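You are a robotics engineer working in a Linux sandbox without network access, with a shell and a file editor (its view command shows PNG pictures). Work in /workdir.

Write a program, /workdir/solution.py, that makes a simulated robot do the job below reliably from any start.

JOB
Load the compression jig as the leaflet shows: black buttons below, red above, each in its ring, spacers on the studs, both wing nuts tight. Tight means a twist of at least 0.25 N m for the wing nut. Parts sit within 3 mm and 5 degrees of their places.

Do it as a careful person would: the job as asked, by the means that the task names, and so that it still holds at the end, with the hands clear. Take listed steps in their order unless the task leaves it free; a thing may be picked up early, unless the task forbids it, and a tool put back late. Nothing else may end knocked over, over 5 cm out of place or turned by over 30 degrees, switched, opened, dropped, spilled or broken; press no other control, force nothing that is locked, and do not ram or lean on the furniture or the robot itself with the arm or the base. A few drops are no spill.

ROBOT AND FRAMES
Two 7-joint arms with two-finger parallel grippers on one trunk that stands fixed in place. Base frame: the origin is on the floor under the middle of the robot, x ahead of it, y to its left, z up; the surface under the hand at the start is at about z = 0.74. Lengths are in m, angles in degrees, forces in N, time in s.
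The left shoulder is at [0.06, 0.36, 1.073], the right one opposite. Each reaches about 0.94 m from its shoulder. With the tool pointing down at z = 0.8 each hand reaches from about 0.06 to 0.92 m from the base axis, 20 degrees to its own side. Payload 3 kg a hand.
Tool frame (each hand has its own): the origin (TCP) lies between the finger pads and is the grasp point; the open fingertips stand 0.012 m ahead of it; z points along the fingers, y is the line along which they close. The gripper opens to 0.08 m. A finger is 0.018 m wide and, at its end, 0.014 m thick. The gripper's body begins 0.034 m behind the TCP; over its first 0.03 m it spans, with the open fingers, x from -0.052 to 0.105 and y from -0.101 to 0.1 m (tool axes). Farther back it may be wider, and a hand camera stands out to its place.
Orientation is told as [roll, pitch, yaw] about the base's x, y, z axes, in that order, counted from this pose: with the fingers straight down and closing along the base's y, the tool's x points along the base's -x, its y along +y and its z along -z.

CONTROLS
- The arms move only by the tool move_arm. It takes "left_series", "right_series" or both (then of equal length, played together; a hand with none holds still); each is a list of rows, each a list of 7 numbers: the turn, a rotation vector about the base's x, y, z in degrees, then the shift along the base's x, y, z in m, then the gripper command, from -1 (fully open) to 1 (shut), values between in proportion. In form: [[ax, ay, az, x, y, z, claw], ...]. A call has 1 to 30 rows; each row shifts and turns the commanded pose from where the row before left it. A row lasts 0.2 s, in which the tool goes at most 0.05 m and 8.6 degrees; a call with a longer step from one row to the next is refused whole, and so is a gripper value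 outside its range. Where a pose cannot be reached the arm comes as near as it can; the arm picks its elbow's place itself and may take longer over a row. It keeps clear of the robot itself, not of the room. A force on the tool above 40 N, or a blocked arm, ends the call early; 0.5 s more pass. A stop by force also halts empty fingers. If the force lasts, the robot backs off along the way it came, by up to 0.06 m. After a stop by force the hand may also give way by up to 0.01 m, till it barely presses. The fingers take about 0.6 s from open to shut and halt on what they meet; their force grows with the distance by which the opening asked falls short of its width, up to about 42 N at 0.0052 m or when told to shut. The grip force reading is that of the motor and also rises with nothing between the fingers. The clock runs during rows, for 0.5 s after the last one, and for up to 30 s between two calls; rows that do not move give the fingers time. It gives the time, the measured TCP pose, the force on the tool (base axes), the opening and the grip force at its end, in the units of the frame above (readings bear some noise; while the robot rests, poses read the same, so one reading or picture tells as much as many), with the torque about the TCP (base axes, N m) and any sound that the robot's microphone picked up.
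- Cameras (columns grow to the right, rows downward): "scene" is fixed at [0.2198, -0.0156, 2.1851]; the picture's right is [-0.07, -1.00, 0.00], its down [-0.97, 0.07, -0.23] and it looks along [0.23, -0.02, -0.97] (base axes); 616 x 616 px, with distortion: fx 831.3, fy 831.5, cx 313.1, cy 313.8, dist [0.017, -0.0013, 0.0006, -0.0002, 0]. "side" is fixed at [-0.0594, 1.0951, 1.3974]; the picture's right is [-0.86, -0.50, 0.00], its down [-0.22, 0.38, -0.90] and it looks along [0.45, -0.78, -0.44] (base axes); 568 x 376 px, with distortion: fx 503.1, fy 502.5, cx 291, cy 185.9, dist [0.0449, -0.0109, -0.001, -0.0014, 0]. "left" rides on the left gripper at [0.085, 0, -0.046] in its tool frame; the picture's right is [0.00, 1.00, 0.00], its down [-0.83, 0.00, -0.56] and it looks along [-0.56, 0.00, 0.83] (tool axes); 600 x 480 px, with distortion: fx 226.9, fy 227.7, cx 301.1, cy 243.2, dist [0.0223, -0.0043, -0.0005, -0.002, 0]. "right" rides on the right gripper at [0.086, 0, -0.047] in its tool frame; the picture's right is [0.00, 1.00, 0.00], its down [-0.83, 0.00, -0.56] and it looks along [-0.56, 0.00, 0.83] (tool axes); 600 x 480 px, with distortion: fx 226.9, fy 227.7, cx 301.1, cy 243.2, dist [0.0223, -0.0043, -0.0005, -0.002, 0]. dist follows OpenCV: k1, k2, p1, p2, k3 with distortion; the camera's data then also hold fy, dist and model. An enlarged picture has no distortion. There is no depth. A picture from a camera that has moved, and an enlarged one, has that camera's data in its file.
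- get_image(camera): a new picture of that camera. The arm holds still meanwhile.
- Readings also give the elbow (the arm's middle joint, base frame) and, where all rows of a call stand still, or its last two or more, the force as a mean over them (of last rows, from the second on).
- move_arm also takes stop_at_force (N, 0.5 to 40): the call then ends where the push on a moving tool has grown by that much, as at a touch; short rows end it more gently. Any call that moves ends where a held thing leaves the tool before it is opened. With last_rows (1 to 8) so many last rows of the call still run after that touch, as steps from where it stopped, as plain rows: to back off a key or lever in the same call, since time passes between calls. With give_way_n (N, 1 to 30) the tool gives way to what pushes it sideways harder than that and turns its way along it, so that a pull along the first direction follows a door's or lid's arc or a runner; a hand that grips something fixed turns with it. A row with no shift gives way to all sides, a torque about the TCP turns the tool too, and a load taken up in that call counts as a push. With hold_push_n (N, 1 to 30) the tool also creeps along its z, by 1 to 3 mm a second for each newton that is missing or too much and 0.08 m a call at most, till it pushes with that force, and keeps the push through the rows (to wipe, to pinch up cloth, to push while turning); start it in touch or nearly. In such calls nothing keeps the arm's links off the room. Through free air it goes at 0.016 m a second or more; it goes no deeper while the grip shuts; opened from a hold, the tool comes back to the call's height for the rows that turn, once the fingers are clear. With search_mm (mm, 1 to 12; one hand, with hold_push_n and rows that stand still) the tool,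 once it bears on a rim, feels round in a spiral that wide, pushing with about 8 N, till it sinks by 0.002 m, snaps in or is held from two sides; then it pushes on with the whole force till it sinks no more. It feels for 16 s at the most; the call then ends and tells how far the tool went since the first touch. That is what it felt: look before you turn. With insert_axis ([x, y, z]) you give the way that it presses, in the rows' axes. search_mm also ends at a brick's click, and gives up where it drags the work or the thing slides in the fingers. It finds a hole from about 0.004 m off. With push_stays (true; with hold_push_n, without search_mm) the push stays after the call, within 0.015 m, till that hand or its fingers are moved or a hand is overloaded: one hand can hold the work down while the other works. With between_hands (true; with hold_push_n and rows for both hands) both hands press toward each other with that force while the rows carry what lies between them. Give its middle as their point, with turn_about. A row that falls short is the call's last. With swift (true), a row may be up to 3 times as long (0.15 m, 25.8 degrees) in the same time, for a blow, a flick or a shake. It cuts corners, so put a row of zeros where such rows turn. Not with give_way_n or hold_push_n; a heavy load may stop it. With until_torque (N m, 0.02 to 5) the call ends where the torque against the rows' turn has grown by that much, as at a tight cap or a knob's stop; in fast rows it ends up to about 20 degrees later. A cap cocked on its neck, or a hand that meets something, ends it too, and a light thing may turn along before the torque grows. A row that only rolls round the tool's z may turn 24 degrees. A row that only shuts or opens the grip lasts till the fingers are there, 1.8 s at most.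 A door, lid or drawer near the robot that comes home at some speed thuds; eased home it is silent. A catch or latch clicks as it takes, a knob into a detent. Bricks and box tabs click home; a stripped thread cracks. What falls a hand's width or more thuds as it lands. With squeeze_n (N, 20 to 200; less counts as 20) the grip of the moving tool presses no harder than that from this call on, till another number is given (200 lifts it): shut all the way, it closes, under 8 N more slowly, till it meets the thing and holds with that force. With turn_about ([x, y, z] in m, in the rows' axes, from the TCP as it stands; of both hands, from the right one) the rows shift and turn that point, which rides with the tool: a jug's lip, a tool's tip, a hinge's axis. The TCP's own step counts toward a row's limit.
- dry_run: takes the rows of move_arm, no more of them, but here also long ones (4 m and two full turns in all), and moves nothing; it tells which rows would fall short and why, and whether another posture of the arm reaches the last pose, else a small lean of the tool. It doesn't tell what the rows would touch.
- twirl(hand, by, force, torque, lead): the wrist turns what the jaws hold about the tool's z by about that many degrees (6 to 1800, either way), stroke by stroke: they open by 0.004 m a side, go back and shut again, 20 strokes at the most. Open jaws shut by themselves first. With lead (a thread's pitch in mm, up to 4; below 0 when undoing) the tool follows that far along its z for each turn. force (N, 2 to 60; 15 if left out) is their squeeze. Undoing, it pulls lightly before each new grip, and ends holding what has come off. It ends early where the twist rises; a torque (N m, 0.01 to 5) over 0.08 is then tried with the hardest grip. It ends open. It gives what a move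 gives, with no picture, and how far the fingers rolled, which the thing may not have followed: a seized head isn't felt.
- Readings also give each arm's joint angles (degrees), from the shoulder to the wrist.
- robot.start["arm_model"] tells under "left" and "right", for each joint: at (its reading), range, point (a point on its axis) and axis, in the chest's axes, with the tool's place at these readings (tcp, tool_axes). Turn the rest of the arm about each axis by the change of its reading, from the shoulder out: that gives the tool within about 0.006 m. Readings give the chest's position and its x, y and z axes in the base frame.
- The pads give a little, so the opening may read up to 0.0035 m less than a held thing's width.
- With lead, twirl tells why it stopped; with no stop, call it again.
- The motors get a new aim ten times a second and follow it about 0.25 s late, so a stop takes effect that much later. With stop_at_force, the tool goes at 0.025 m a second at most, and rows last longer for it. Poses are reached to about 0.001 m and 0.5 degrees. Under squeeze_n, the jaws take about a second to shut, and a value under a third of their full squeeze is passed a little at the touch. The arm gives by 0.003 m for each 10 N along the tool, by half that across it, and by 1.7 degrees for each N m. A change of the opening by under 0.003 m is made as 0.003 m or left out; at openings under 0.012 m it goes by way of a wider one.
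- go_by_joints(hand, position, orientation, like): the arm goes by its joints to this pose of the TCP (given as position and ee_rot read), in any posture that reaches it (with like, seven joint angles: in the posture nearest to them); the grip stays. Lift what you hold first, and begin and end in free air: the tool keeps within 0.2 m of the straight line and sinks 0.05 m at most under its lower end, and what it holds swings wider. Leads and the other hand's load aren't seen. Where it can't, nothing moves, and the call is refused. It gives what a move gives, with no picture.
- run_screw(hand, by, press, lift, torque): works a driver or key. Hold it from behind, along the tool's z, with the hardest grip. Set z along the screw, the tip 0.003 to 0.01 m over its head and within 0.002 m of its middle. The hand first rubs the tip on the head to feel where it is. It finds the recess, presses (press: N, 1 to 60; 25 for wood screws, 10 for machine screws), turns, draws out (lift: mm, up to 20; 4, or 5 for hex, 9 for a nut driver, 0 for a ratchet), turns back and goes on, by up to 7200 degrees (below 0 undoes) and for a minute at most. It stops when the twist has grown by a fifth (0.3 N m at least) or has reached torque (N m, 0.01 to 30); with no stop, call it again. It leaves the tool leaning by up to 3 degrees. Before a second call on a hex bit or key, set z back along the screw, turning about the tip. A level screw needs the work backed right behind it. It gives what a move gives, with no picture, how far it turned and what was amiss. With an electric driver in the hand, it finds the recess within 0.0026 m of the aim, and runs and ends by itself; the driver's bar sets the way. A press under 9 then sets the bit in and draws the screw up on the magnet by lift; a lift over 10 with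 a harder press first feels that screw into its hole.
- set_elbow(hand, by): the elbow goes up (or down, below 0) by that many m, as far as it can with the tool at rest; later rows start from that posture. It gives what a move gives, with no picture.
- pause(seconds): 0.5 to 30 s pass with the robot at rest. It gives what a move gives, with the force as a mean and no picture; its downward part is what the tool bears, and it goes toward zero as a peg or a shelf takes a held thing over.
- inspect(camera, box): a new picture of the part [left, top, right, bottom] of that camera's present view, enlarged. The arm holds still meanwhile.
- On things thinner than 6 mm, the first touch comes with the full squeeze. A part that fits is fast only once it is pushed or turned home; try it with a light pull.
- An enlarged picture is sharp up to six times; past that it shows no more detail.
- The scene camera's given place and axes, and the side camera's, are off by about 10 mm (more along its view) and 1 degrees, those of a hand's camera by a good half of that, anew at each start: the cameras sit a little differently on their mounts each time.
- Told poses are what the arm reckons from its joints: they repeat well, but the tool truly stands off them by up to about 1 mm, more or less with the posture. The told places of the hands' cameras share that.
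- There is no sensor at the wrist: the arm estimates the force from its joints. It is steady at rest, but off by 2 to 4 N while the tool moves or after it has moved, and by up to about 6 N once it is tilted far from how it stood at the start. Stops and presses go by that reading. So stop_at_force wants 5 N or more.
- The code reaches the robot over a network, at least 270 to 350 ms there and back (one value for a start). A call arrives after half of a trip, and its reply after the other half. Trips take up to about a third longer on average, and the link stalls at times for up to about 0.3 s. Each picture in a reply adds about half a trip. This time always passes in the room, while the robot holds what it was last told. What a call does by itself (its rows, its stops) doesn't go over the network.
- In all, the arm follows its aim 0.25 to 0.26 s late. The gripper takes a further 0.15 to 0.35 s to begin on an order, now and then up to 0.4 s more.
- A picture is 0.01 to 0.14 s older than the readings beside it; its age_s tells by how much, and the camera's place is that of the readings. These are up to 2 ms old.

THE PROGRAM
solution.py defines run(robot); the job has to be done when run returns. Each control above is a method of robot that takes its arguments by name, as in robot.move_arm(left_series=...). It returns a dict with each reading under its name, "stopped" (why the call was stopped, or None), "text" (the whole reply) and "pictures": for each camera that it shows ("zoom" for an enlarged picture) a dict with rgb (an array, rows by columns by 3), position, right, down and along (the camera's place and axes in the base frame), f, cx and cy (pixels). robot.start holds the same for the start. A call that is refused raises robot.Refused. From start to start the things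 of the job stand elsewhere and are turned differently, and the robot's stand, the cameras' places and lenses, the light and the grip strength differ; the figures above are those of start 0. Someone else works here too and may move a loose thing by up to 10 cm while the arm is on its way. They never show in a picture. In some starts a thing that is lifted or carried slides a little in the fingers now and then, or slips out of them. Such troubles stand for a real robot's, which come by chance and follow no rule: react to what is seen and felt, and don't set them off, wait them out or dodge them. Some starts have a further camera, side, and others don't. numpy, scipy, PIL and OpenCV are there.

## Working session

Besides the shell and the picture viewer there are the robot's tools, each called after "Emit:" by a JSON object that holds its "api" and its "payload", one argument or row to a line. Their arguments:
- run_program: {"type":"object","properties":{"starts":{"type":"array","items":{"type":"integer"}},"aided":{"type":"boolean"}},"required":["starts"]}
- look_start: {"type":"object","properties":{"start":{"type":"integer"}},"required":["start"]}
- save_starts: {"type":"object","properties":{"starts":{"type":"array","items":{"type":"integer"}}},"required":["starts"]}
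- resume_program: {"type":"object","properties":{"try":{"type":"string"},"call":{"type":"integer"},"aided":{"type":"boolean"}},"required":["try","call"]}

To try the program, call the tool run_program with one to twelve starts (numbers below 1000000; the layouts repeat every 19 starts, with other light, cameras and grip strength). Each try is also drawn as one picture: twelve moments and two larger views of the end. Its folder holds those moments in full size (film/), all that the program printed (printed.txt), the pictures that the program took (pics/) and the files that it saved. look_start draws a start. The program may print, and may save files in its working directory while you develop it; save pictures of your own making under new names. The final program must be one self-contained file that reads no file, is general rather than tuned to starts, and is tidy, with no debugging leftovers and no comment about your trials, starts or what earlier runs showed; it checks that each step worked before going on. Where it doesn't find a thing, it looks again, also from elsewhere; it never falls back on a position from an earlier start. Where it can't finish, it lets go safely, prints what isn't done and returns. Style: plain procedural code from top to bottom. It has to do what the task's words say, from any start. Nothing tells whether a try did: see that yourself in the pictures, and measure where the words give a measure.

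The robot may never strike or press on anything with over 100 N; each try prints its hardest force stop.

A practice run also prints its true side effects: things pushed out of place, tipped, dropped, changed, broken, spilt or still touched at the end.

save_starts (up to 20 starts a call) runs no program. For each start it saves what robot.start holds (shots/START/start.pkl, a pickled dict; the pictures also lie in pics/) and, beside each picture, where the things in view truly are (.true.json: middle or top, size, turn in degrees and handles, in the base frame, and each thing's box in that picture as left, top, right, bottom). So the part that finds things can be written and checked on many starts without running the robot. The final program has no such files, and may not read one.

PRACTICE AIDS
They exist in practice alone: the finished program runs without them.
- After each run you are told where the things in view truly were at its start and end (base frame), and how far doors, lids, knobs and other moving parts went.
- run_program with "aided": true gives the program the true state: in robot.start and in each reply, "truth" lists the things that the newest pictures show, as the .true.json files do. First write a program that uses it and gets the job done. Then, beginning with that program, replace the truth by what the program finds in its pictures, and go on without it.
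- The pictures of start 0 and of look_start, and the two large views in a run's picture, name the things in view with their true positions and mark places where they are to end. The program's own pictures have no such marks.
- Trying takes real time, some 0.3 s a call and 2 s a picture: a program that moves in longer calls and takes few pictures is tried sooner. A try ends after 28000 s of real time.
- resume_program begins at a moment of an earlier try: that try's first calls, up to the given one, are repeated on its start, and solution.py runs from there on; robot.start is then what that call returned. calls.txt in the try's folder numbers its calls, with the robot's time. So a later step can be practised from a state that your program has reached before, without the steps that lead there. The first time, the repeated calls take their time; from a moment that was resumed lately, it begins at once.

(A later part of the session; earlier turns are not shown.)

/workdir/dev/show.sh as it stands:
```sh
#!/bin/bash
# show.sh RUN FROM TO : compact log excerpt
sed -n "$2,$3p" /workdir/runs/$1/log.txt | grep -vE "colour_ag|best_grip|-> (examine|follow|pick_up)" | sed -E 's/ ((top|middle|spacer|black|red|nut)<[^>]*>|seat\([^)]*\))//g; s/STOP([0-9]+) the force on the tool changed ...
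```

```bash
cd /workdir && python3 dev/place.py 030; grep -n "^bring\|^survey\|ODDSTOP" runs/030_start17/log.txt | cut -c1-220 | head -70
```

```text
1 r black tilt 0.0 fit 0.0 0.1 13.4 true -0.9 0. 7. t 0 end -0.7 -0.0 T ex -0.8 -0.4
1 r black tilt 0.0 fit -0.0 0.2 13.6 true -0.3 0.1 7.9 t 0 end 0.3 0.1 T ex -0.6 -0.1
1 r black tilt 0.0 fit 0.0 -0.2 13.5 true -0.4 -0.5 8. t 0 end -0.6 0.0 T ex -0.4 -0.5
1 r red tilt 0.0 fit 0.0 0.3 13.9 true -0.4 -0.1 7.9 t 1 end -0.3 -0.2 T ex -0.2 0.
1 l red tilt 0.0 fit 0.0 -0.3 13.6 true 1.2 -0.8 7.9 t 0 end 0.7 0.4 T ex 1.2 -1.
1 r red tilt 0.0 fit 0.0 0.1 14.0 true -0.5 0.2 8. t 0 end -0.7 -0.3 T ex -0.3 0.2
6 r black tilt 0.0 fit -0.0 0.1 13.9 true 1.6 0.5 7.1 t 0 end 0.5 -0.8 T ex 0.8 0.6
6 r black tilt 0.0 fit -0.0 0.1 13.7 true 0.5 0.4 7. t 1 end -0.9 -0.4 T ex 0.4 0.7
6 r black tilt 0.0 fit 0.0 0.0 13.5 true 0.4 1.2 7.1 t 2 end 0.9 0.3 T ex 0.9 0.3
7 r black tilt 0.0 fit -0.0 -0.3 13.9 true -0.3 -0. 8. t 0 end -0.0 -0.2 T ex 0.4 0.6
7 r black tilt 0.0 fit 0.0 0.0 13.0 true -0.9 -0.2 7. t 0 end 0.6 -0.5 T ex -0.3 0.2
7 r black tilt 0.0 fit -0.0 -0.2 13.7 true -0. 0. 7. t 0 end 0.7 -0.1 T ex 0.5 0.3
7 l red tilt -0.0 fit 0.0 -0.2 12.8 true -1.6 -0. 7.1 t 0 end 0.6 -0.8 T ex 0.7 1.5
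7 r red tilt -10.0 fit 2.4 -0.1 13.8 true 0.1 -1.2 9.1 t 0 end 0.7 -0.3 T ex 0.3 0.
7 r red tilt -10.0 fit 2.4 -0.2 13.7 true -0. -1. 8.2 t 0 end 0.3 -0.0 T ex -0.3 0.1
9 r black tilt 0.0 fit 0.0 -0.0 13.8 true -0.7 -0.3 8. t 0 end -1.0 0.2 T ex -0.5 -0.3
9 r black tilt 0.0 fit -0.0 -0.1 13.1 true -0.3 -0.4 7. t 0 end -0.4 -0.0 T ex -0.4 -0.8
9 r black tilt 0.0 fit -0.0 0.0 12.5 true -1.1 0.1 7. t 0 end -0.7 -0.8 T ex -0.7 0.1
9 l red tilt 0.0 fit -0.0 0.3 12.5 true -0.2 -0.7 7.1 t 0 end 0.3 -0.5 T ex 0.9 1.2
9 r red tilt 0.0 fit 0.0 0.1 13.3 true -0.7 0.7 7. t 0 end -0.7 -0.3 T ex -0.7 -0.2
9 l red tilt 0.0 fit 0.0 0.4 13.7 true 0.2 -0.5 7.8 t 0 end -0.5 0.2 T ex 1.2 0.7
10 l black tilt -0.0 fit -0.0 0.4 11.9 true -1.7 -0.2 7.1 t 0 end 0.6 0.2 T ex 0. 1.2
10 l black tilt 0.0 fit -0.0 -0.3 13.1 true -0.9 0.1 7. t 0 end -0.2 0.3 T ex 0. 0.9
10 r black tilt 0.0 fit -0.0 -0.2 13.7 true -0.1 0.1 8. t 0 end -0.1 -0.3 T ex -0.1 -0.1
10 l red tilt 0.0 fit 0.0 0.3 14.1 true -1.5 0.1 9.1 t 0 end 0.2 -0.1 T ex 0.4 1.1
10 r red tilt -0.0 fit 0.0 -0.1 13.7 true -0.9 -0.2 7.9 t 0 end -0.6 -0.5 T ex -0.4 -0.3
10 l red tilt 0.0 fit 0.0 0.4 13.4 true -0.2 0.5 8. t 0 end -0.3 -0.1 T ex 0.1 0.6
16 r black tilt 0.0 fit -0.0 0.3 13.0 true -0.4 0.7 7.1 t 0 end -4.6 -4.4 F ex -0.2 0.8
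16 r black tilt 0.0 fit -0.0 0.1 13.8 true 0.4 0.1 7.8 t 0 end -0.9 -0.5 T ex 0.3 0.
16 r black tilt 0.0 fit -0.0 -0.0 13.2 true 0.2 0.4 6.9 t 0 end 0.0 -0.1 T ex 0.7 0.1
16 r black tilt 0.0 fit 0.0 -0.1 13.6 true 0. 0.5 8. t 0 end 0.3 0.5 T ex -0.4 0.1
16 r red tilt 0.0 fit 0.0 0.0 13.0 true 0.4 0. 6.9 t 0 end 0.4 -0.4 T ex -0. 0.8
16 r red tilt 0.0 fit 0.0 -0.0 13.8 true 0.4 -0.4 7.1 t 0 end -0.7 -0.2 T ex -0.1 0.3
16 r red tilt -0.0 fit 0.0 -0.2 13.6 true 0.4 -0.3 7.9 t 0 end -0.6 0.5 T ex 0.3 0.1
17 r black tilt 0.0 fit -0.0 -0.3 14.4 true 1.3 -0.5 7.9 t 0 end 0.3 0.5 T ex 0.1 -0.3
17 r black tilt 0.0 fit 0.0 -0.1 13.3 true 0.2 -0.3 7.1 t 0 end 0.1 0.8 T ex 0.5 -0.1
18 l black tilt 0.0 fit -0.0 0.2 14.2 true -1.2 1.1 8. t 0 end -0.2 0.2 T ex -1.1 0.1
18 r black tilt 0.0 fit 0.0 0.1 14.9 true -0.6 0.2 8.9 t 0 end -0.9 0.6 T ex -0.7 -0.6
18 r black tilt 0.0 fit 0.0 0.0 14.2 true -0.6 -0.3 8. t 0 end -0.5 0.1 T ex -0.6 -0.4
18 l red tilt 0.0 fit 0.0 -0.5 14.0 true -0.5 0.4 7.9 t 1 end 0.3 -0.1 T ex -1.6 0.4
18 r red tilt 0.0 fit 0.0 -0.1 13.9 true -0.6 0.1 7.9 t 0 end -1.0 0.7 T ex 0.1 -0.9
18 r red tilt 0.0 fit 0.0 0.1 13.1 true -0.8 -0.1 6.9 t 0 end -0.7 -0.3 T ex 0.1 -0.9
73:bring  spacer<804.0 -38.0 740.0|0.0 0.0 0.0> seat(spacer -66 None)  @31
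113:bring  spacer<566.0 104.0 740.0|0.0 0.0 0.0> seat(spacer 66 None)  @45
167:bring  black<712.0 -252.0 740.0|0.0 0.0 0.0> seat(black 0 None)  @63
193:      ODDSTOP @73 t149 stopped in row 1 (right hand): the held thing left the tool; the commanded pose is now the measured one [622.3 -69.3 789.7|0.0 -0.1 111.6] [450.3 600.0 1050.0|0.0 0.0 -13.4]
223:bring  black<622.0 -70.0 758.0|0.0 0.0 0.0> seat(black 0 None)  @88
259:bring  black<560.1 -160.0 740.0|0.0 0.0 106.8> seat(black 0 None)  @100
312:bring  black<874.0 -58.0 740.0|0.0 0.0 0.0> seat(black -35 None)  @116
324:    ODDSTOP @120 t241 stopped in row 1 (right hand): the arm was blocked; the commanded pose is now the measured one [880.3 -57.7 774.8|-0.6 40.5 179.8] [449.6 600.0 1050.1|0.3 0.0 -13.4]
330:bring  black<877.3 -59.0 740.0|0.0 -0.0 -0.0> seat(black -35 None)  @122
342:    ODDSTOP @126 t257 stopped in row 1 (right hand): the arm was blocked (forearm on something outside); the commanded pose is now the measured one [879.9 -57.4 774.8|-1.0 40.7 179.6] [449.6 600.0 1050.0|0.3 0.0 -13.
348:bring  black<877.5 -58.9 740.0|0.0 -0.0 -0.0> seat(black -35 None)  @128
360:    ODDSTOP @132 t272 stopped in row 1 (right hand): the arm was blocked; the commanded pose is now the measured one [877.5 -58.5 770.5|0.0 40.2 179.8] [449.9 600.0 1050.0|0.3 0.0 -13.4]
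366:bring  black<877.4 -59.0 740.0|0.0 -0.0 -0.0> seat(black -35 None)  @134
378:    ODDSTOP @138 t288 stopped in row 1 (right hand): the arm was blocked (forearm on something outside); the commanded pose is now the measured one [878.9 -58.0 775.5|0.0 40.5 -165.1] [449.5 599.9 1050.2|0.3 0.0 -13.
384:bring  black<608.0 -456.0 740.0|0.0 0.0 0.0> seat(black -35 None)  @140
402:bring  black<607.0 -458.6 740.0|0.0 -0.0 -0.0> seat(black -35 None)  @147
437:bring  black<874.0 -58.0 740.0|0.0 0.0 0.0> seat(black -35 None)  @164
450:    ODDSTOP @169 t360 stopped in row 2 (right hand): the arm was blocked (forearm on something outside); the commanded pose is now the measured one [873.4 -54.3 780.9|-0.6 40.7 179.4] [450.1 600.0 1049.9|0.0 -0.1 -13
456:bring  black<877.5 -58.8 740.0|0.0 -0.0 -0.0> seat(black -35 None)  @171
468:    ODDSTOP @175 t377 stopped in row 1 (right hand): the arm was blocked; the commanded pose is now the measured one [879.6 -57.4 769.3|-0.2 40.1 179.9] [449.9 600.1 1049.9|0.0 -0.1 -13.3]
474:bring  black<877.4 -59.0 740.0|0.0 -0.0 -0.0> seat(black -35 None)  @177
486:    ODDSTOP @181 t392 stopped in row 2 (right hand): the arm was blocked; the commanded pose is now the measured one [879.6 -57.4 770.1|-0.2 40.6 179.6] [449.7 600.0 1050.0|0.0 -0.1 -13.3]
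492:bring  black<877.1 -59.1 740.0|0.0 -0.0 -0.0> seat(black -35 None)  @183
504:    ODDSTOP @187 t409 stopped in row 2 (right hand): the arm was blocked (forearm on something outside); the commanded pose is now the measured one [878.7 -58.5 769.3|-0.3 40.6 179.7] [449.5 599.9 1050.2|0.0 -0.1 -13
510:bring  black<590.0 -510.0 740.0|0.0 0.0 0.0> seat(black -35 None)  @189
585:bring  black<877.6 -59.1 740.0|0.0 -0.0 -0.0> seat(black 35 None)  @209
597:    ODDSTOP @213 t465 stopped in row 2 (right hand): the arm was blocked; the commanded pose is now the measured one [880.1 -57.0 768.1|-0.1 40.5 -179.9] [449.7 600.0 1050.0|0.0 -0.1 -13.3]
603:bring  black<877.4 -59.1 740.0|0.0 -0.0 -0.0> seat(black 35 None)  @215
615:    ODDSTOP @219 t482 stopped in row 2 (right hand): the arm was blocked; the commanded pose is now the measured one [872.3 -55.0 776.2|0.1 40.6 180.0] [450.0 599.9 1050.0|0.0 -0.1 -13.3]
621:bring  black<877.5 -58.9 740.0|0.0 -0.0 -0.0> seat(black 35 None)  @221
633:    ODDSTOP @225 t498 stopped in row 1 (right hand): the arm was blocked (forearm on something outside); the commanded pose is now the measured one [877.0 -58.5 767.3|0.1 40.1 -164.8] [449.5 599.8 1050.3|0.0 -0.1 -13
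639:bring  black<877.4 -59.1 740.0|0.0 -0.0 -0.0> seat(black 35 None)  @227
651:    ODDSTOP @231 t515 stopped in row 2 (right hand): the arm was blocked (forearm on something outside); the commanded pose is now the measured one [880.5 -58.1 769.1|0.0 40.4 -165.1] [449.6 599.8 1050.1|0.0 -0.1 -13
657:bring  black<877.3 -58.8 740.0|0.0 -0.0 -0.0> seat(black 35 None)  @233
669:    ODDSTOP @237 t532 stopped in row 2 (right hand): the arm was blocked (forearm on something outside); the commanded pose is now the measured one [879.9 -57.4 765.5|-0.1 40.5 179.8] [449.7 600.0 1050.0|0.0 -0.1 -13
675:bring  black<877.4 -59.1 740.0|0.0 -0.0 -0.0> seat(black 35 None)  @239
687:    ODDSTOP @243 t548 stopped in row 2 (right hand): the arm was blocked (forearm on something outside); the commanded pose is now the measured one [878.8 -58.8 765.2|0.1 40.5 -164.9] [449.6 599.9 1050.1|0.0 -0.1 -13
693:bring  black<877.5 -59.0 740.0|0.0 -0.0 -0.0> seat(black 35 None)  @245
710:bring  black<877.4 -59.2 740.0|0.0 -0.0 -0.0> seat(black 35 None)  @251
722:    ODDSTOP @255 t583 stopped in row 2 (right hand): the arm was blocked; the commanded pose is now the measured one [877.3 -59.6 761.6|0.0 40.1 -165.0] [449.5 599.6 1050.4|0.0 -0.1 -13.3]
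728:bring  black<877.4 -59.1 740.0|0.0 -0.0 -0.0> seat(black 35 None)  @257
```

```bash
cd /workdir && grep -n "^bring\|^survey\|ODDSTOP" runs/030_start6/log.txt | cut -c1-220 | head -70
```

```text
73:bring  spacer<464.0 54.0 740.0|0.0 0.0 0.0> seat(spacer -66 None)  @31
117:bring  spacer<726.0 56.0 740.0|0.0 0.0 0.0> seat(spacer 66 None)  @47
161:bring  black<634.0 -166.0 740.0|0.0 0.0 0.0> seat(black 0 None)  @61
214:bring  black<354.0 -198.0 740.0|0.0 0.0 0.0> seat(black -35 None)  @77
271:bring  black<624.0 -354.0 740.0|0.0 0.0 0.0> seat(black 35 None)  @93
332:bring  middle<553.4 173.0 753.9|0.0 -0.0 89.3> seat(middle 0 None)  @109
372:bring  spacer<760.0 216.0 740.0|0.0 0.0 0.0> seat(spacer -66 None)  @123
390:      ODDSTOP @130 t250 stopped in row 5 (left hand): the held thing left the tool; the commanded pose is now the measured one [449.7 -600.6 1050.3|0.1 -0.1 13.5] [738.2 178.9 854.8|0.0 0.1 -48.4]
419:bring  spacer<704.0 36.0 740.0|0.0 0.0 0.0> seat(spacer -66 None)  @148
```

```bash
cd /workdir && dev/show.sh 030_start17 312 348 200; grep -n "take_stock" runs/030_start17/log.txt | cut -c1-330; echo; dev/show.sh 030_start6 372 470 200
```

```text
bring   @116
approach   @116
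move r [810.2 -81.7 855.0|0 0 78.6] 
examine  right  @117
fit (v42) black -> (<877.3 -59.0 740.0|0 0 0> 0.905) vs truth [0.3 0.  0.3] tilt 0 yaw 168.0
-> approach grip(r hold <-10.9 0 13.0|180.0 40.0 180.0>)
pick_up  grip(r hold <-10.9 0 13.0|180.0 40.0 180.0>)  @118
move r [877.3 -59.0 782.0|0 40.0 180.0] -> None off -0.1 0 0|0.2 DRIFT -37 [15.2, 76.7, 8.7, 49.2, -51.7, 22.1, -122.7]
ODDSTOP @120 t241 stopped in row 1 (right hand): the arm was blocked; the commanded pose is now the measured one [880.3 -57.7 774.8|-0.6 40.5 179.8] [449.6 600.0 1050.1|0.3 0 -13.4]
move r [877.3 -59.0 757.0|0 40.0 180.0] stop_at_force=10-> STOP1 the arm was blocked off -3.0 -1.3 -17.8|0.6 at [880.3 -57.7 774.8|-0.6 40.5 179.8] w41.0 F[2.1, 0.2, 1.7] M09 DRIFT -36 [15.5, 79.3, 8.
set_jaws  right 043 -> 044 at [879.6 -57.2 774.9|-0.7 40.6 179.7] w44.0 F[-0.6, 0.4, 2.4] M06
move r [880.2 -57.6 814.8|-0.3 40.2 179.9] step=0.03-> None off 0.4 0.4 1.8|0.3 DRIFT -37 [14.8, 72.4, 8.9, 52.9, -51.7, 22.3, -122.5]
-> bring None
bring   @122
approach   @122
move r [809.8 -83.9 855.0|0 0 73.5] 
examine  right  @123
fit (v43) black -> (<877.5 -58.9 740.0|0 0 0> 0.924) vs truth [0.5 0.1 0.2] tilt 0 yaw 168.0
-> approach grip(r hold <-10.9 0 13.0|-180.0 40.0 -180.0>)
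pick_up  grip(r hold <-10.9 0 13.0|-180.0 40.0 -180.0>)  @124
move r [877.5 -58.9 782.0|0 40.0 180.0] -> None off 0.6 0.7 0.3|0.5 DRIFT -37 [15.9, 76.3, 7.0, 50.0, -50.0, 21.0, -122.8]
ODDSTOP @126 t257 stopped in row 1 (right hand): the arm was blocked (forearm on something outside); the commanded pose is now the measured one [879.9 -57.4 774.8|-1.0 40.7 179.6] [449.6 600.0 1050.0|
move r [877.5 -58.9 757.0|0 40.0 180.0] stop_at_force=10-> STOP1 the arm was blocked (forearm on something out off -2.4 -1.5 -17.8|1.0 at [879.9 -57.4 774.8|-1.0 40.7 179.6] w41.0 F[0.4, -1.3, 1.0] M0
set_jaws  right 043 -> 044 at [879.3 -56.6 775.0|-1.1 40.8 179.6] w44.0 F[0.7, -1.2, 1.5] M0.0
move r [879.8 -57.2 814.8|-1.0 40.3 179.8] step=0.03-> None off 0 1.9 1.8|0.3 DRIFT -37 [15.5, 72.1, 7.3, 53.4, -49.9, 21.4, -122.9]
-> bring None
bring   @128
72:take_stock  (v2 ..6) -> None jig <620.9 -68.6 740.0|0.0 0.0 156.8> loose middle(705 171) top(783 185) black(608 -456) black(712 -252) black(874 -58) red(770 -90) red(790 -202) red(806 -304) spacer(804 -38) spacer(878 94) spacer(566 104) spacer(548 354) nut(646 -280) nut(884 -258)
220:    take_stock  (v29 ..6) -> None jig <620.9 -68.6 740.0|0.0 0.0 156.7> loose middle(705 171) top(784 185) black(608 -456) black(874 -58) black(622 -70) red(770 -90) red(790 -202) red(806 -304) spacer(878 94) spacer(548 354) nut(646 -280) nut(884 -256)
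433:      take_stock  (v49 ..6) -> None jig <623.0 -69.2 740.0|0.0 0.0 158.4> loose middle(705 171) top(783 185) black(590 -510) black(874 -58) red(770 -90) red(790 -202) red(806 -304) spacer(878 94) spacer(548 354) nut(646 -280) nut(884 -258)

bring   @123
approach   @123
move r [450.0 -600.0 1050.0|0 0 13.4] 
move l [760.0 216.0 855.0|0 0 -45.0] 
examine  left  @125
fit (v43) spacer -> (<760.2 216.7 740.0|0 0 0> 0.798) vs truth [ 1.2  0.7 -0.3] tilt 0 yaw 26.0
-> approach grip(l hold <0 0 14.0|-180.0 0 -180.0>)
pick_up  grip(l hold <0 0 14.0|-180.0 0 -180.0>)  @126
move l [760.2 216.7 779.0|0 0 -45.0] 
move l [760.2 216.7 754.0|0 0 -45.0] stop_at_force=10-> None off 0.1 -0.2 -0.1|0.1 at [760.1 216.9 754.1|0.1 0.1 -45.0] w34.2 F[-1.7, 2.5, 0.9] M0.14
set_jaws  left 0 -> 0205 at [760.0 216.8 754.1|0.1 0.1 -45.0] w20.5 F[-1.7, 2.4, 0.9] M0.13
seat_part  grip(l hold <0 0 14.0|-180.0 0 -180.0>)  @129
carry_to_seat  grip(l hold <0 0 14.0|-180.0 0 -180.0>)  @129
ODDSTOP @130 t250 stopped in row 5 (left hand): the held thing left the tool; the commanded pose is now the measured one [449.7 -600.6 1050.3|0.1 -0.1 13.5] [738.2 178.9 854.8|0 0.1 -48.4]
move l [562.8 -122.5 855.0|0 0 -76.8] -> STOP5 the held thing left the tool off -175.4 -301.4 0.2|28.4 at [738.2 178.9 854.8|0 0.1 -48.4] w0.0 F[-1.0, 1.7, 0.6] M03
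-> carry_to_seat None
-> seat_part False
set_jaws  left 031 -> 0312 at [738.2 178.6 854.8|0 0.1 -48.3] w31.2 F[1.2, 3.4, -0.5] M0.01
move l [738.2 178.8 894.9|0 0 -48.4] step=0.03
survey   @132
move l [450.0 600.0 1050.0|0 0 -13.4] 
move r [450.7 -299.1 1080.0|0 14.0 0] 
move r [660.7 -379.1 1080.0|0 14.0 0] 
move r [640.7 -99.1 1080.0|0 14.0 0] 
move r [450.0 -600.0 1050.0|0 0 13.4] 
move l [450.7 299.1 1080.0|0 14.0 0] 
move l [660.7 379.1 1080.0|0 14.0 0] 
move l [640.7 99.1 1080.0|0 14.0 0] 
fit (v46 v49) jig -> (<547.7 -58.1 740.0|0 0 103.5> 0.835) vs truth [ 0.7 -0.1  0.5] tilt 0 yaw -77.0
fit (v49 v48) top -> (<633.5 171.7 754.0|0 0 89.4> 0.871) vs truth [ 1.5 -0.3 -0. ] tilt 0 yaw -91.0
strays  (v46 v49) spacer -> ()
take_stock  (v44 ..6) -> None jig <547.7 -58.1 740.0|0 0 103.5> loose top(633 172) red(444 -352) red(480 -262) red(576 -392) spacer(434 262) spacer(704 36) nut(576 -328) nut(584 -248)
-> survey None
-> bring None
check_stack   @146
move l [547.7 -58.1 880.0|0 0 -166.5] 
fit (v50) jig -> (<548.7 -58.2 740.0|0 0 103.3> 0.664) vs truth [ 1.7 -0.2  0.5] tilt 0 yaw -77.0
check_seat  (v50)  @148
fit (v50) middle -> (<548.3 -57.7 770.3|-0.1 0 103.5> 0.956) vs truth [1.3 0.3 0.3] tilt 0 yaw -77.0
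-> check_seat True
-> check_stack None
bring   @148
approach   @148
move l [704.0 36.0 855.0|0 0 -75.0] 
examine  left  @149
fit (v51) spacer -> (<703.1 35.9 740.0|0 0 0> 0.392) vs truth [ 1.1 -0.1 -6.3] tilt 90 yaw 107.0
move l [704.3 36.0 855.0|0 0 25.1] 
fit (v51 v52) spacer -> (<698.6 34.8 751.6|90.8 0.1 111.6> 0.671) vs truth [0.9 0.5 0.6] tilt 90 yaw 107.0
-> approach grip(l hold <6.3 0 3.4|0 -69.2 0>)
pick_up  grip(l hold <6.3 0 3.4|0 -69.2 0>)  @152
move l [702.9 36.5 782.0|-0.1 -20.0 21.7] 
move l [702.9 36.5 757.0|-0.1 -20.0 21.7] stop_at_force=10-> None off -0.1 0.1 -0.1|0.3 at [703.0 36.4 757.1|0.1 -20.0 21.4] w34.2 F[1.2, 1.2, 1.1] M06
set_jaws  left 0 -> 0209 at [702.9 36.4 757.1|0.1 -20.0 21.4] w20.9 F[1.2, 1.3, 1.2] M08
seat_part  grip(l hold <6.3 0 3.4|0 -69.2 0>)  @155
carry_to_seat  grip(l hold <6.3 0 3.4|0 -69.2 0>)  @155
-> carry_to_seat None
-> seat_part False
put_down  grip(l hold <6.3 0 3.4|0 -69.2 0>)  @155
Traceback (most recent call last):
File "solution.py", line 1405, in run
load_jig(s)
~~~~~~~~^^^
File "solution.py", line 1385, in load_jig
bring(s, min(parts, key=lambda part: apart(part.pose[0], spot(s.jig, empty[0].place)) + part.tries // 4), empty[0])
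~~~~~^^^^^^^^^^^^^^^^^^^^^^^^^^^^^^^^^^^^^^^^^^^^^^^^^^^^^^^^^^^^^^^^^^^^^^^^^^^^^^^^^^^^^^^^^^^^^^^^^^^^^^^^^^^^^^
File "solution.py", line 1442, in w
try: r = fn(*real, **k)
~~^^^^^^^^^^^^
File "solution.py", line 1200, in bring
if not holds(s, grip) or not put_down(s, thing, seat, grip):
~~~~~~~~^^^^^^^^^^^^^^^^^^^^^^
File "solution.py", line 1442, in w
try: r = fn(*real, **k)
~~^^^^^^^^^^^^
File "solution.py", line 1107, in put_down
stance = stance_at_bare_place(s, grip, thing, seat)
File "solution.py", line 1442, in w
try: r = fn(*real, **k)
~~^^^^^^^^^^^^
File "solution.py", line 1035, in stance_at_bare_place
raise RuntimeError("there is no room to put a part down")
RuntimeError: there is no room to put a part down

move l [702.9 36.5 769.0|-0.1 -20.0 21.7] 
move l [702.9 36.5 757.0|-0.1 -20.0 21.7] stop_at_force=8-> None off 0.2 -0.2 0|0.1 at [702.7 36.7 757.0|-0.1 -20.1 21.8] w20.9 F[1.9, 1.3, 0.6] M07
set_jaws  left 0329 -> 0331 at [702.8 36.5 757.0|-0.1 -20.1 21.8] w33.1 F[2.0, 1.3, 0.9] M08
move l [702.9 36.6 797.0|-0.1 -20.0 21.7] step=0.03
move l [450.0 600.0 1050.0|0 0 -13.4] 
```

```bash
cd /workdir && ls runs/030_start17 runs/030_start17/film; grep -E "^(11[89]|12[01]) " runs/030_start17/calls.txt | cut -c1-300
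```

```text
runs/030_start17:
calls.txt
film
film.png
log.pkl
log.txt
pics
printed.txt
solution.py

runs/030_start17/film:
00_0s.png
01_25s.png
02_61s.png
03_95s.png
04_125s.png
05_157s.png
06_199s.png
07_249s.png
08_314s.png
09_418s.png
10_516s.png
11_596s.png
118 233.9 s inspect
119 239.3 s move_arm
120 241.1 s move_arm
121 242.3 s move_arm
```

View /workdir/runs/030_start17/film.png

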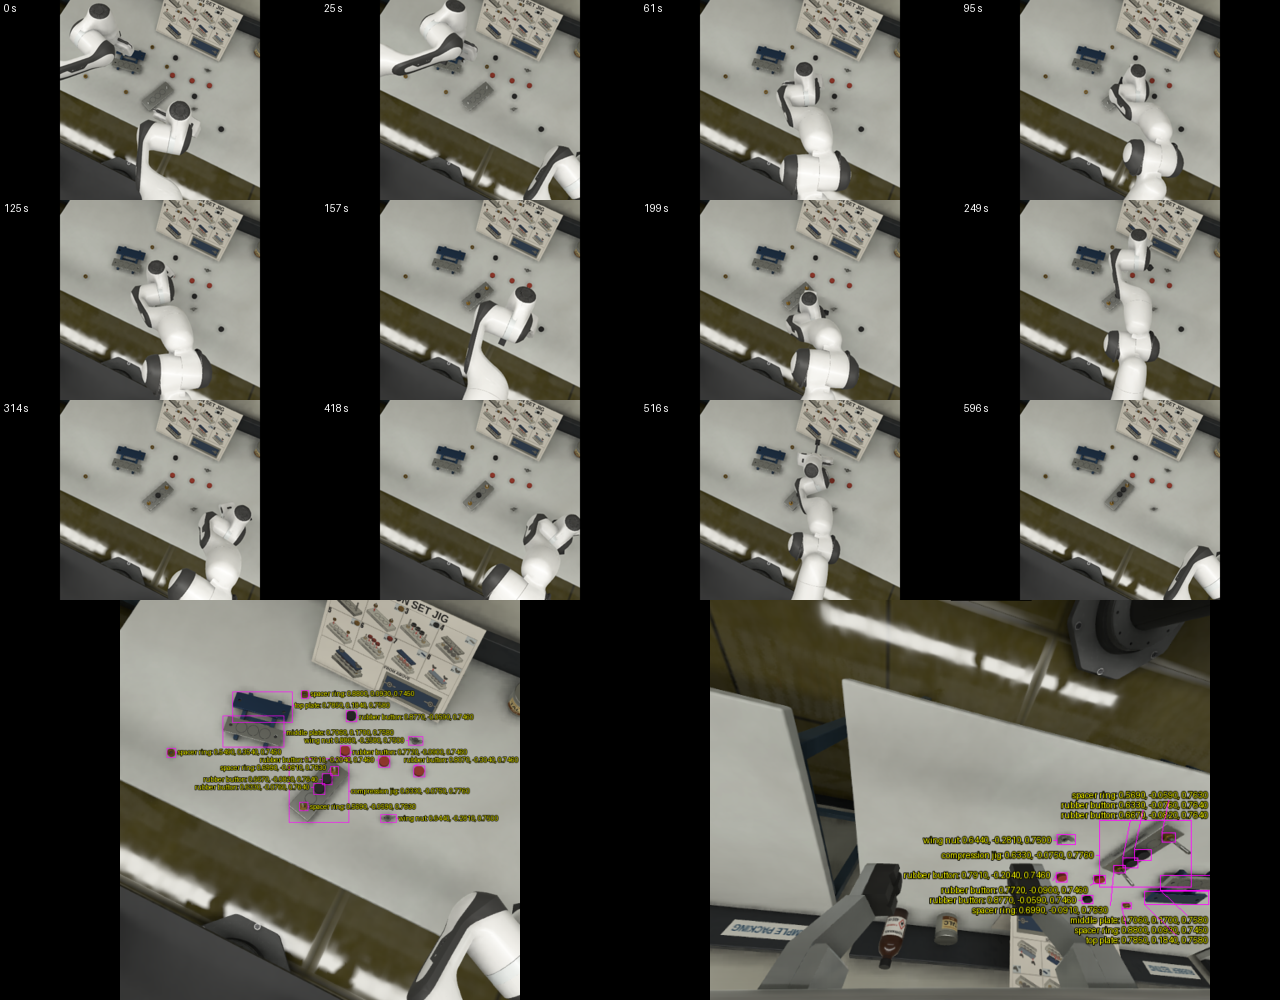

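```bash
cd /workdir && dev/show.sh 030_start17 384 437 200;  dev/show.sh 030_start17 510 585 160 | grep -v "^move"
```

```text
bring   @140
approach   @140
move r [608.0 -456.0 855.0|0 0 -330.0] 
examine  right  @141
fit (v46) black -> (<607.0 -458.6 740.0|0 0 0> 0.924) vs truth [0.  0.4 0.3] tilt 0 yaw -78.0
-> approach grip(r hold <0 0 14.0|180.0 0 180.0>)
pick_up  grip(r hold <0 0 14.0|180.0 0 180.0>)  @142
move r [607.0 -458.6 779.0|0 0 30.0] 
move r [607.0 -458.6 754.0|0 0 30.0] stop_at_force=10-> None off -0.7 -0.9 -0.3|0.2 at [607.7 -457.7 754.3|-0.1 0.2 29.8] w41.0 F[0.2, 0, 0.9] M0.07
set_jaws  right 0 -> 0 at [607.6 -457.7 754.2|-0.1 0.2 29.8] w0.0 F[0.2, 0, 0.9] M0.07
set_jaws  right 043 -> 0432 at [607.6 -457.7 754.2|-0.1 0.2 29.8] w43.2 F[0.0, 0, 1.0] M0.07
move r [607.3 -458.2 794.1|0 0.1 29.9] step=0.03
-> bring None
bring   @147
approach   @147
move r [607.0 -458.6 855.0|0 0 30.0] 
examine  right  @148
fit (v47) black -> (<597.9 -474.2 740.0|0 0 0> 0115) vs truth [ 8.9 38.8  0.3] tilt 0 yaw -74.0
move r [607.0 -458.6 855.0|0 0 130.0] 
fit (v47 v48) black -> (<588.2 -479.0 739.6|-0.6 -0.3 0> 0522) vs truth [-0.9 34.  -0.1] tilt 0 yaw -74.0
survey   @151
move r [480.6 -243.3 1080.0|0 14.0 0] 
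move r [690.6 -323.3 1080.0|0 14.0 0] 
move r [670.6 -43.3 1080.0|0 14.0 0] 
move r [450.0 -600.0 1050.0|0 0 13.4] 
move l [480.6 243.3 1080.0|0 14.0 0] 
move l [690.6 323.3 1080.0|0 14.0 0] -> None off 0.1 -0.5 0.6|0.5
move l [670.6 43.3 1080.0|0 14.0 0] 
fit (v51 v54) jig -> (<623.0 -69.2 739.9|0 0 158.4> 0.819) vs truth [-1.   0.8  0.4] tilt 0 yaw -22.0
fit (v54 v53) middle -> (<705.0 171.2 754.0|0 0 99.9> 0.911) vs truth [-1.   1.2 -0. ] tilt 0 yaw -80.0
fit (v51 v54) middle -> (<612.0 -78.5 740.0|0 0 158.3> 0.462) vs truth [ -94.  -248.5  -14. ] tilt 0 yaw -80.0
fit (v50 v51) middle -> (<1100.5 -176.0 740.0|0 0 88.1> 0.428) vs truth [ 394.5 -346.   -14. ] tilt 0 yaw -80.0
fit (v51 v54) middle -> (<590.0 -57.9 740.0|0 0 118.3> 0.323) vs truth [-116.  -227.9  -14. ] tilt 0 yaw -80.0
fit (v54 v53) middle -> (<705.0 171.2 754.0|0 0 99.9> 0.911) vs truth [-1.   1.2 -0. ] tilt 0 yaw -80.0
fit (v50 v51) middle -> (<1128.2 -207.9 754.0|0 0 89.2> 0.443) vs truth [ 422.2 -377.9    0. ] tilt 0 yaw -80.0
fit (v54 v53) middle -> (<705.0 171.2 754.0|0 0 99.9> 0.911) vs truth [-1.   1.2 -0. ] tilt 0 yaw -80.0
fit (v51 v54) middle -> (<1042.7 5.8 740.0|0 0 42.8> 0.427) vs truth [ 336.7 -164.2  -14. ] tilt 0 yaw -80.0
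fit (v54 v53) middle -> (<705.0 171.2 754.0|0 0 99.9> 0.911) vs truth [-1.   1.2 -0. ] tilt 0 yaw -80.0
fit (v54 v53) middle -> (<705.0 171.2 754.0|0 0 99.9> 0.911) vs truth [-1.   1.2 -0. ] tilt 0 yaw -80.0
fit (v51 v54) middle -> (<619.6 -58.2 740.0|0 0 157.9> 0.442) vs truth [ -86.4 -228.2  -14. ] tilt 0 yaw -80.0
fit (v53 v54) top -> (<783.5 184.9 754.0|0 0 99.8> 0.876) vs truth [-1.5  0.9 -0. ] tilt 0 yaw -80.0
strays  (v51 v54) black -> ()
take_stock  (v49 ..6) -> None jig <623.0 -69.2 740.0|0 0 158.4> loose middle(705 171) top(783 185) black(590 -510) black(874 -58) red(770 -90) red(790 -202) red(806 -304) spacer(878 94) spacer(548 354
-> survey None
-> approach None
-> bring None
bring   @164
bring   @189
approach   @189
examine  right  @190
fit (v59) black -> (<589.5 -513.1 740.0|0 0 0> 0.935) vs truth [ 0.5 -0.1  0.3] tilt 0 yaw -74.0
-> approach grip(r hold <0 0 14.0|180.0 0 180.0>)
pick_up  grip(r hold <0 0 14.0|180.0 0 180.0>)  @191
set_jaws  right 0 -> 0264 at [589.5 -513.4 754.1|-0.1 0.1 29.9] w26.4 F[1.1, -0.4, 2.8] M0.02
seat_part  grip(r hold <0 0 14.0|180.0 0 180.0>)  @194
carry_to_seat  grip(r hold <0 0 14.0|180.0 0 180.0>)  @194
follow_slide  grip(r hold <0 0 14.0|180.0 0 180.0>)  @195
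fit (v60) black -> (<655.7 -81.9 841.8|0.1 0 128.3> 0.808) vs truth [-0.3  0.1  0. ] tilt 0 yaw 24.0
fit (v60) black -> (<655.7 -82.0 841.9|0.1 4.4 128.3> 0.641) vs truth [-0.6  0.4  0.2] tilt 0 yaw 24.0
fit (v61) jig -> (<627.3 -72.5 740.1|0 -0.1 161.7> 0.797) vs truth [ 0.4 -0.5  0.6] tilt 0 yaw -19.0
-> carry_to_seat [660.6 -83.3 771.5|0 0 -18.3]
lower_onto_seat  grip(r hold <0.0 -0.1 13.3|-180.0 0 -180.0>) [660.6 -83.3 771.5|0 0 -18.3]  @197
-> lower_onto_seat True
centre_button  right  @199
fit (v62) black -> (<661.2 -84.1 758.0|0 0 161.7> 0.738) vs truth [ 0.2 -0.1  0.3] tilt 0 yaw -122.0
fit (v62) jig -> (<627.5 -72.5 740.0|0 0 161.6> 0.876) vs truth [ 0.5 -0.5  0.5] tilt 0 yaw -19.0
-> centre_button None
set_jaws  right 038 -> 0382 at [660.0 -82.5 770.4|0.2 0 -18.3] w38.2 F[0.0, 0.5, 0.9] M0.15
-> seat_part True
-> bring None
check_stack   @203
fit (v63) jig -> (<627.2 -72.4 740.1|0 0 161.5> 0.807) vs truth [ 0.3 -0.4  0.6] tilt 0 yaw -19.0
check_seat  (v63)  @205
fit (v63) spacer -> (<690.8 -93.0 758.0|0 0 161.5> 0.805) vs truth [-0.2  0.  -0.3] tilt 0 yaw -152.0
-> check_seat True
check_seat  (v63)  @205
fit (v63) spacer -> (<564.0 -51.6 758.0|0 0 161.5> 0.608) vs truth [ 0.  -0.6 -0.3] tilt 0 yaw 171.0
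-> check_seat False
check_seat  (v63)  @205
fit (v63) black -> (<627.3 -73.1 758.0|0 0 161.5> 0.901) vs truth [ 0.3 -0.1  0.3] tilt 0 yaw -106.0
-> check_seat True
check_seat  (v63)  @205
fit (v63) black -> (<660.4 -82.7 758.0|0 0 161.5> 0.901) vs truth [0.4 0.3 0.3] tilt 0 yaw -122.0
-> check_seat True
fit (v64 v65) jig -> (<627.4 -72.1 740.0|0 0 161.6> 0.811) vs truth [ 0.4 -0.2  0.5] tilt 0 yaw -19.0
check_seat  (v64 v65)  @209
fit (v64 v65) spacer -> (<691.4 -92.5 757.3|-0.4 0.1 161.6> 0.818) vs truth [ 0.4  0.4 -1. ] tilt 0 yaw -152.0
-> check_seat True
check_seat  (v64 v65)  @209
fit (v64 v65) spacer -> (<564.1 -51.4 758.0|-0.4 0.2 161.6> 0.849) vs truth [ 0.1 -0.5 -0.3] tilt 0 yaw 171.0
-> check_seat True
check_seat  (v64 v65)  @209
fit (v64 v65) black -> (<627.5 -72.7 758.0|-0.7 0 161.6> 0.895) vs truth [0.4 0.2 0.2] tilt 0 yaw -106.0
-> check_seat True
check_seat  (v64 v65)  @209
fit (v64 v65) black -> (<660.7 -82.4 757.7|-0.3 0.1 161.6> 0.917) vs truth [ 0.7  0.6 -0.1] tilt 0 yaw -122.0
-> check_seat True
-> check_stack None
bring   @209
```

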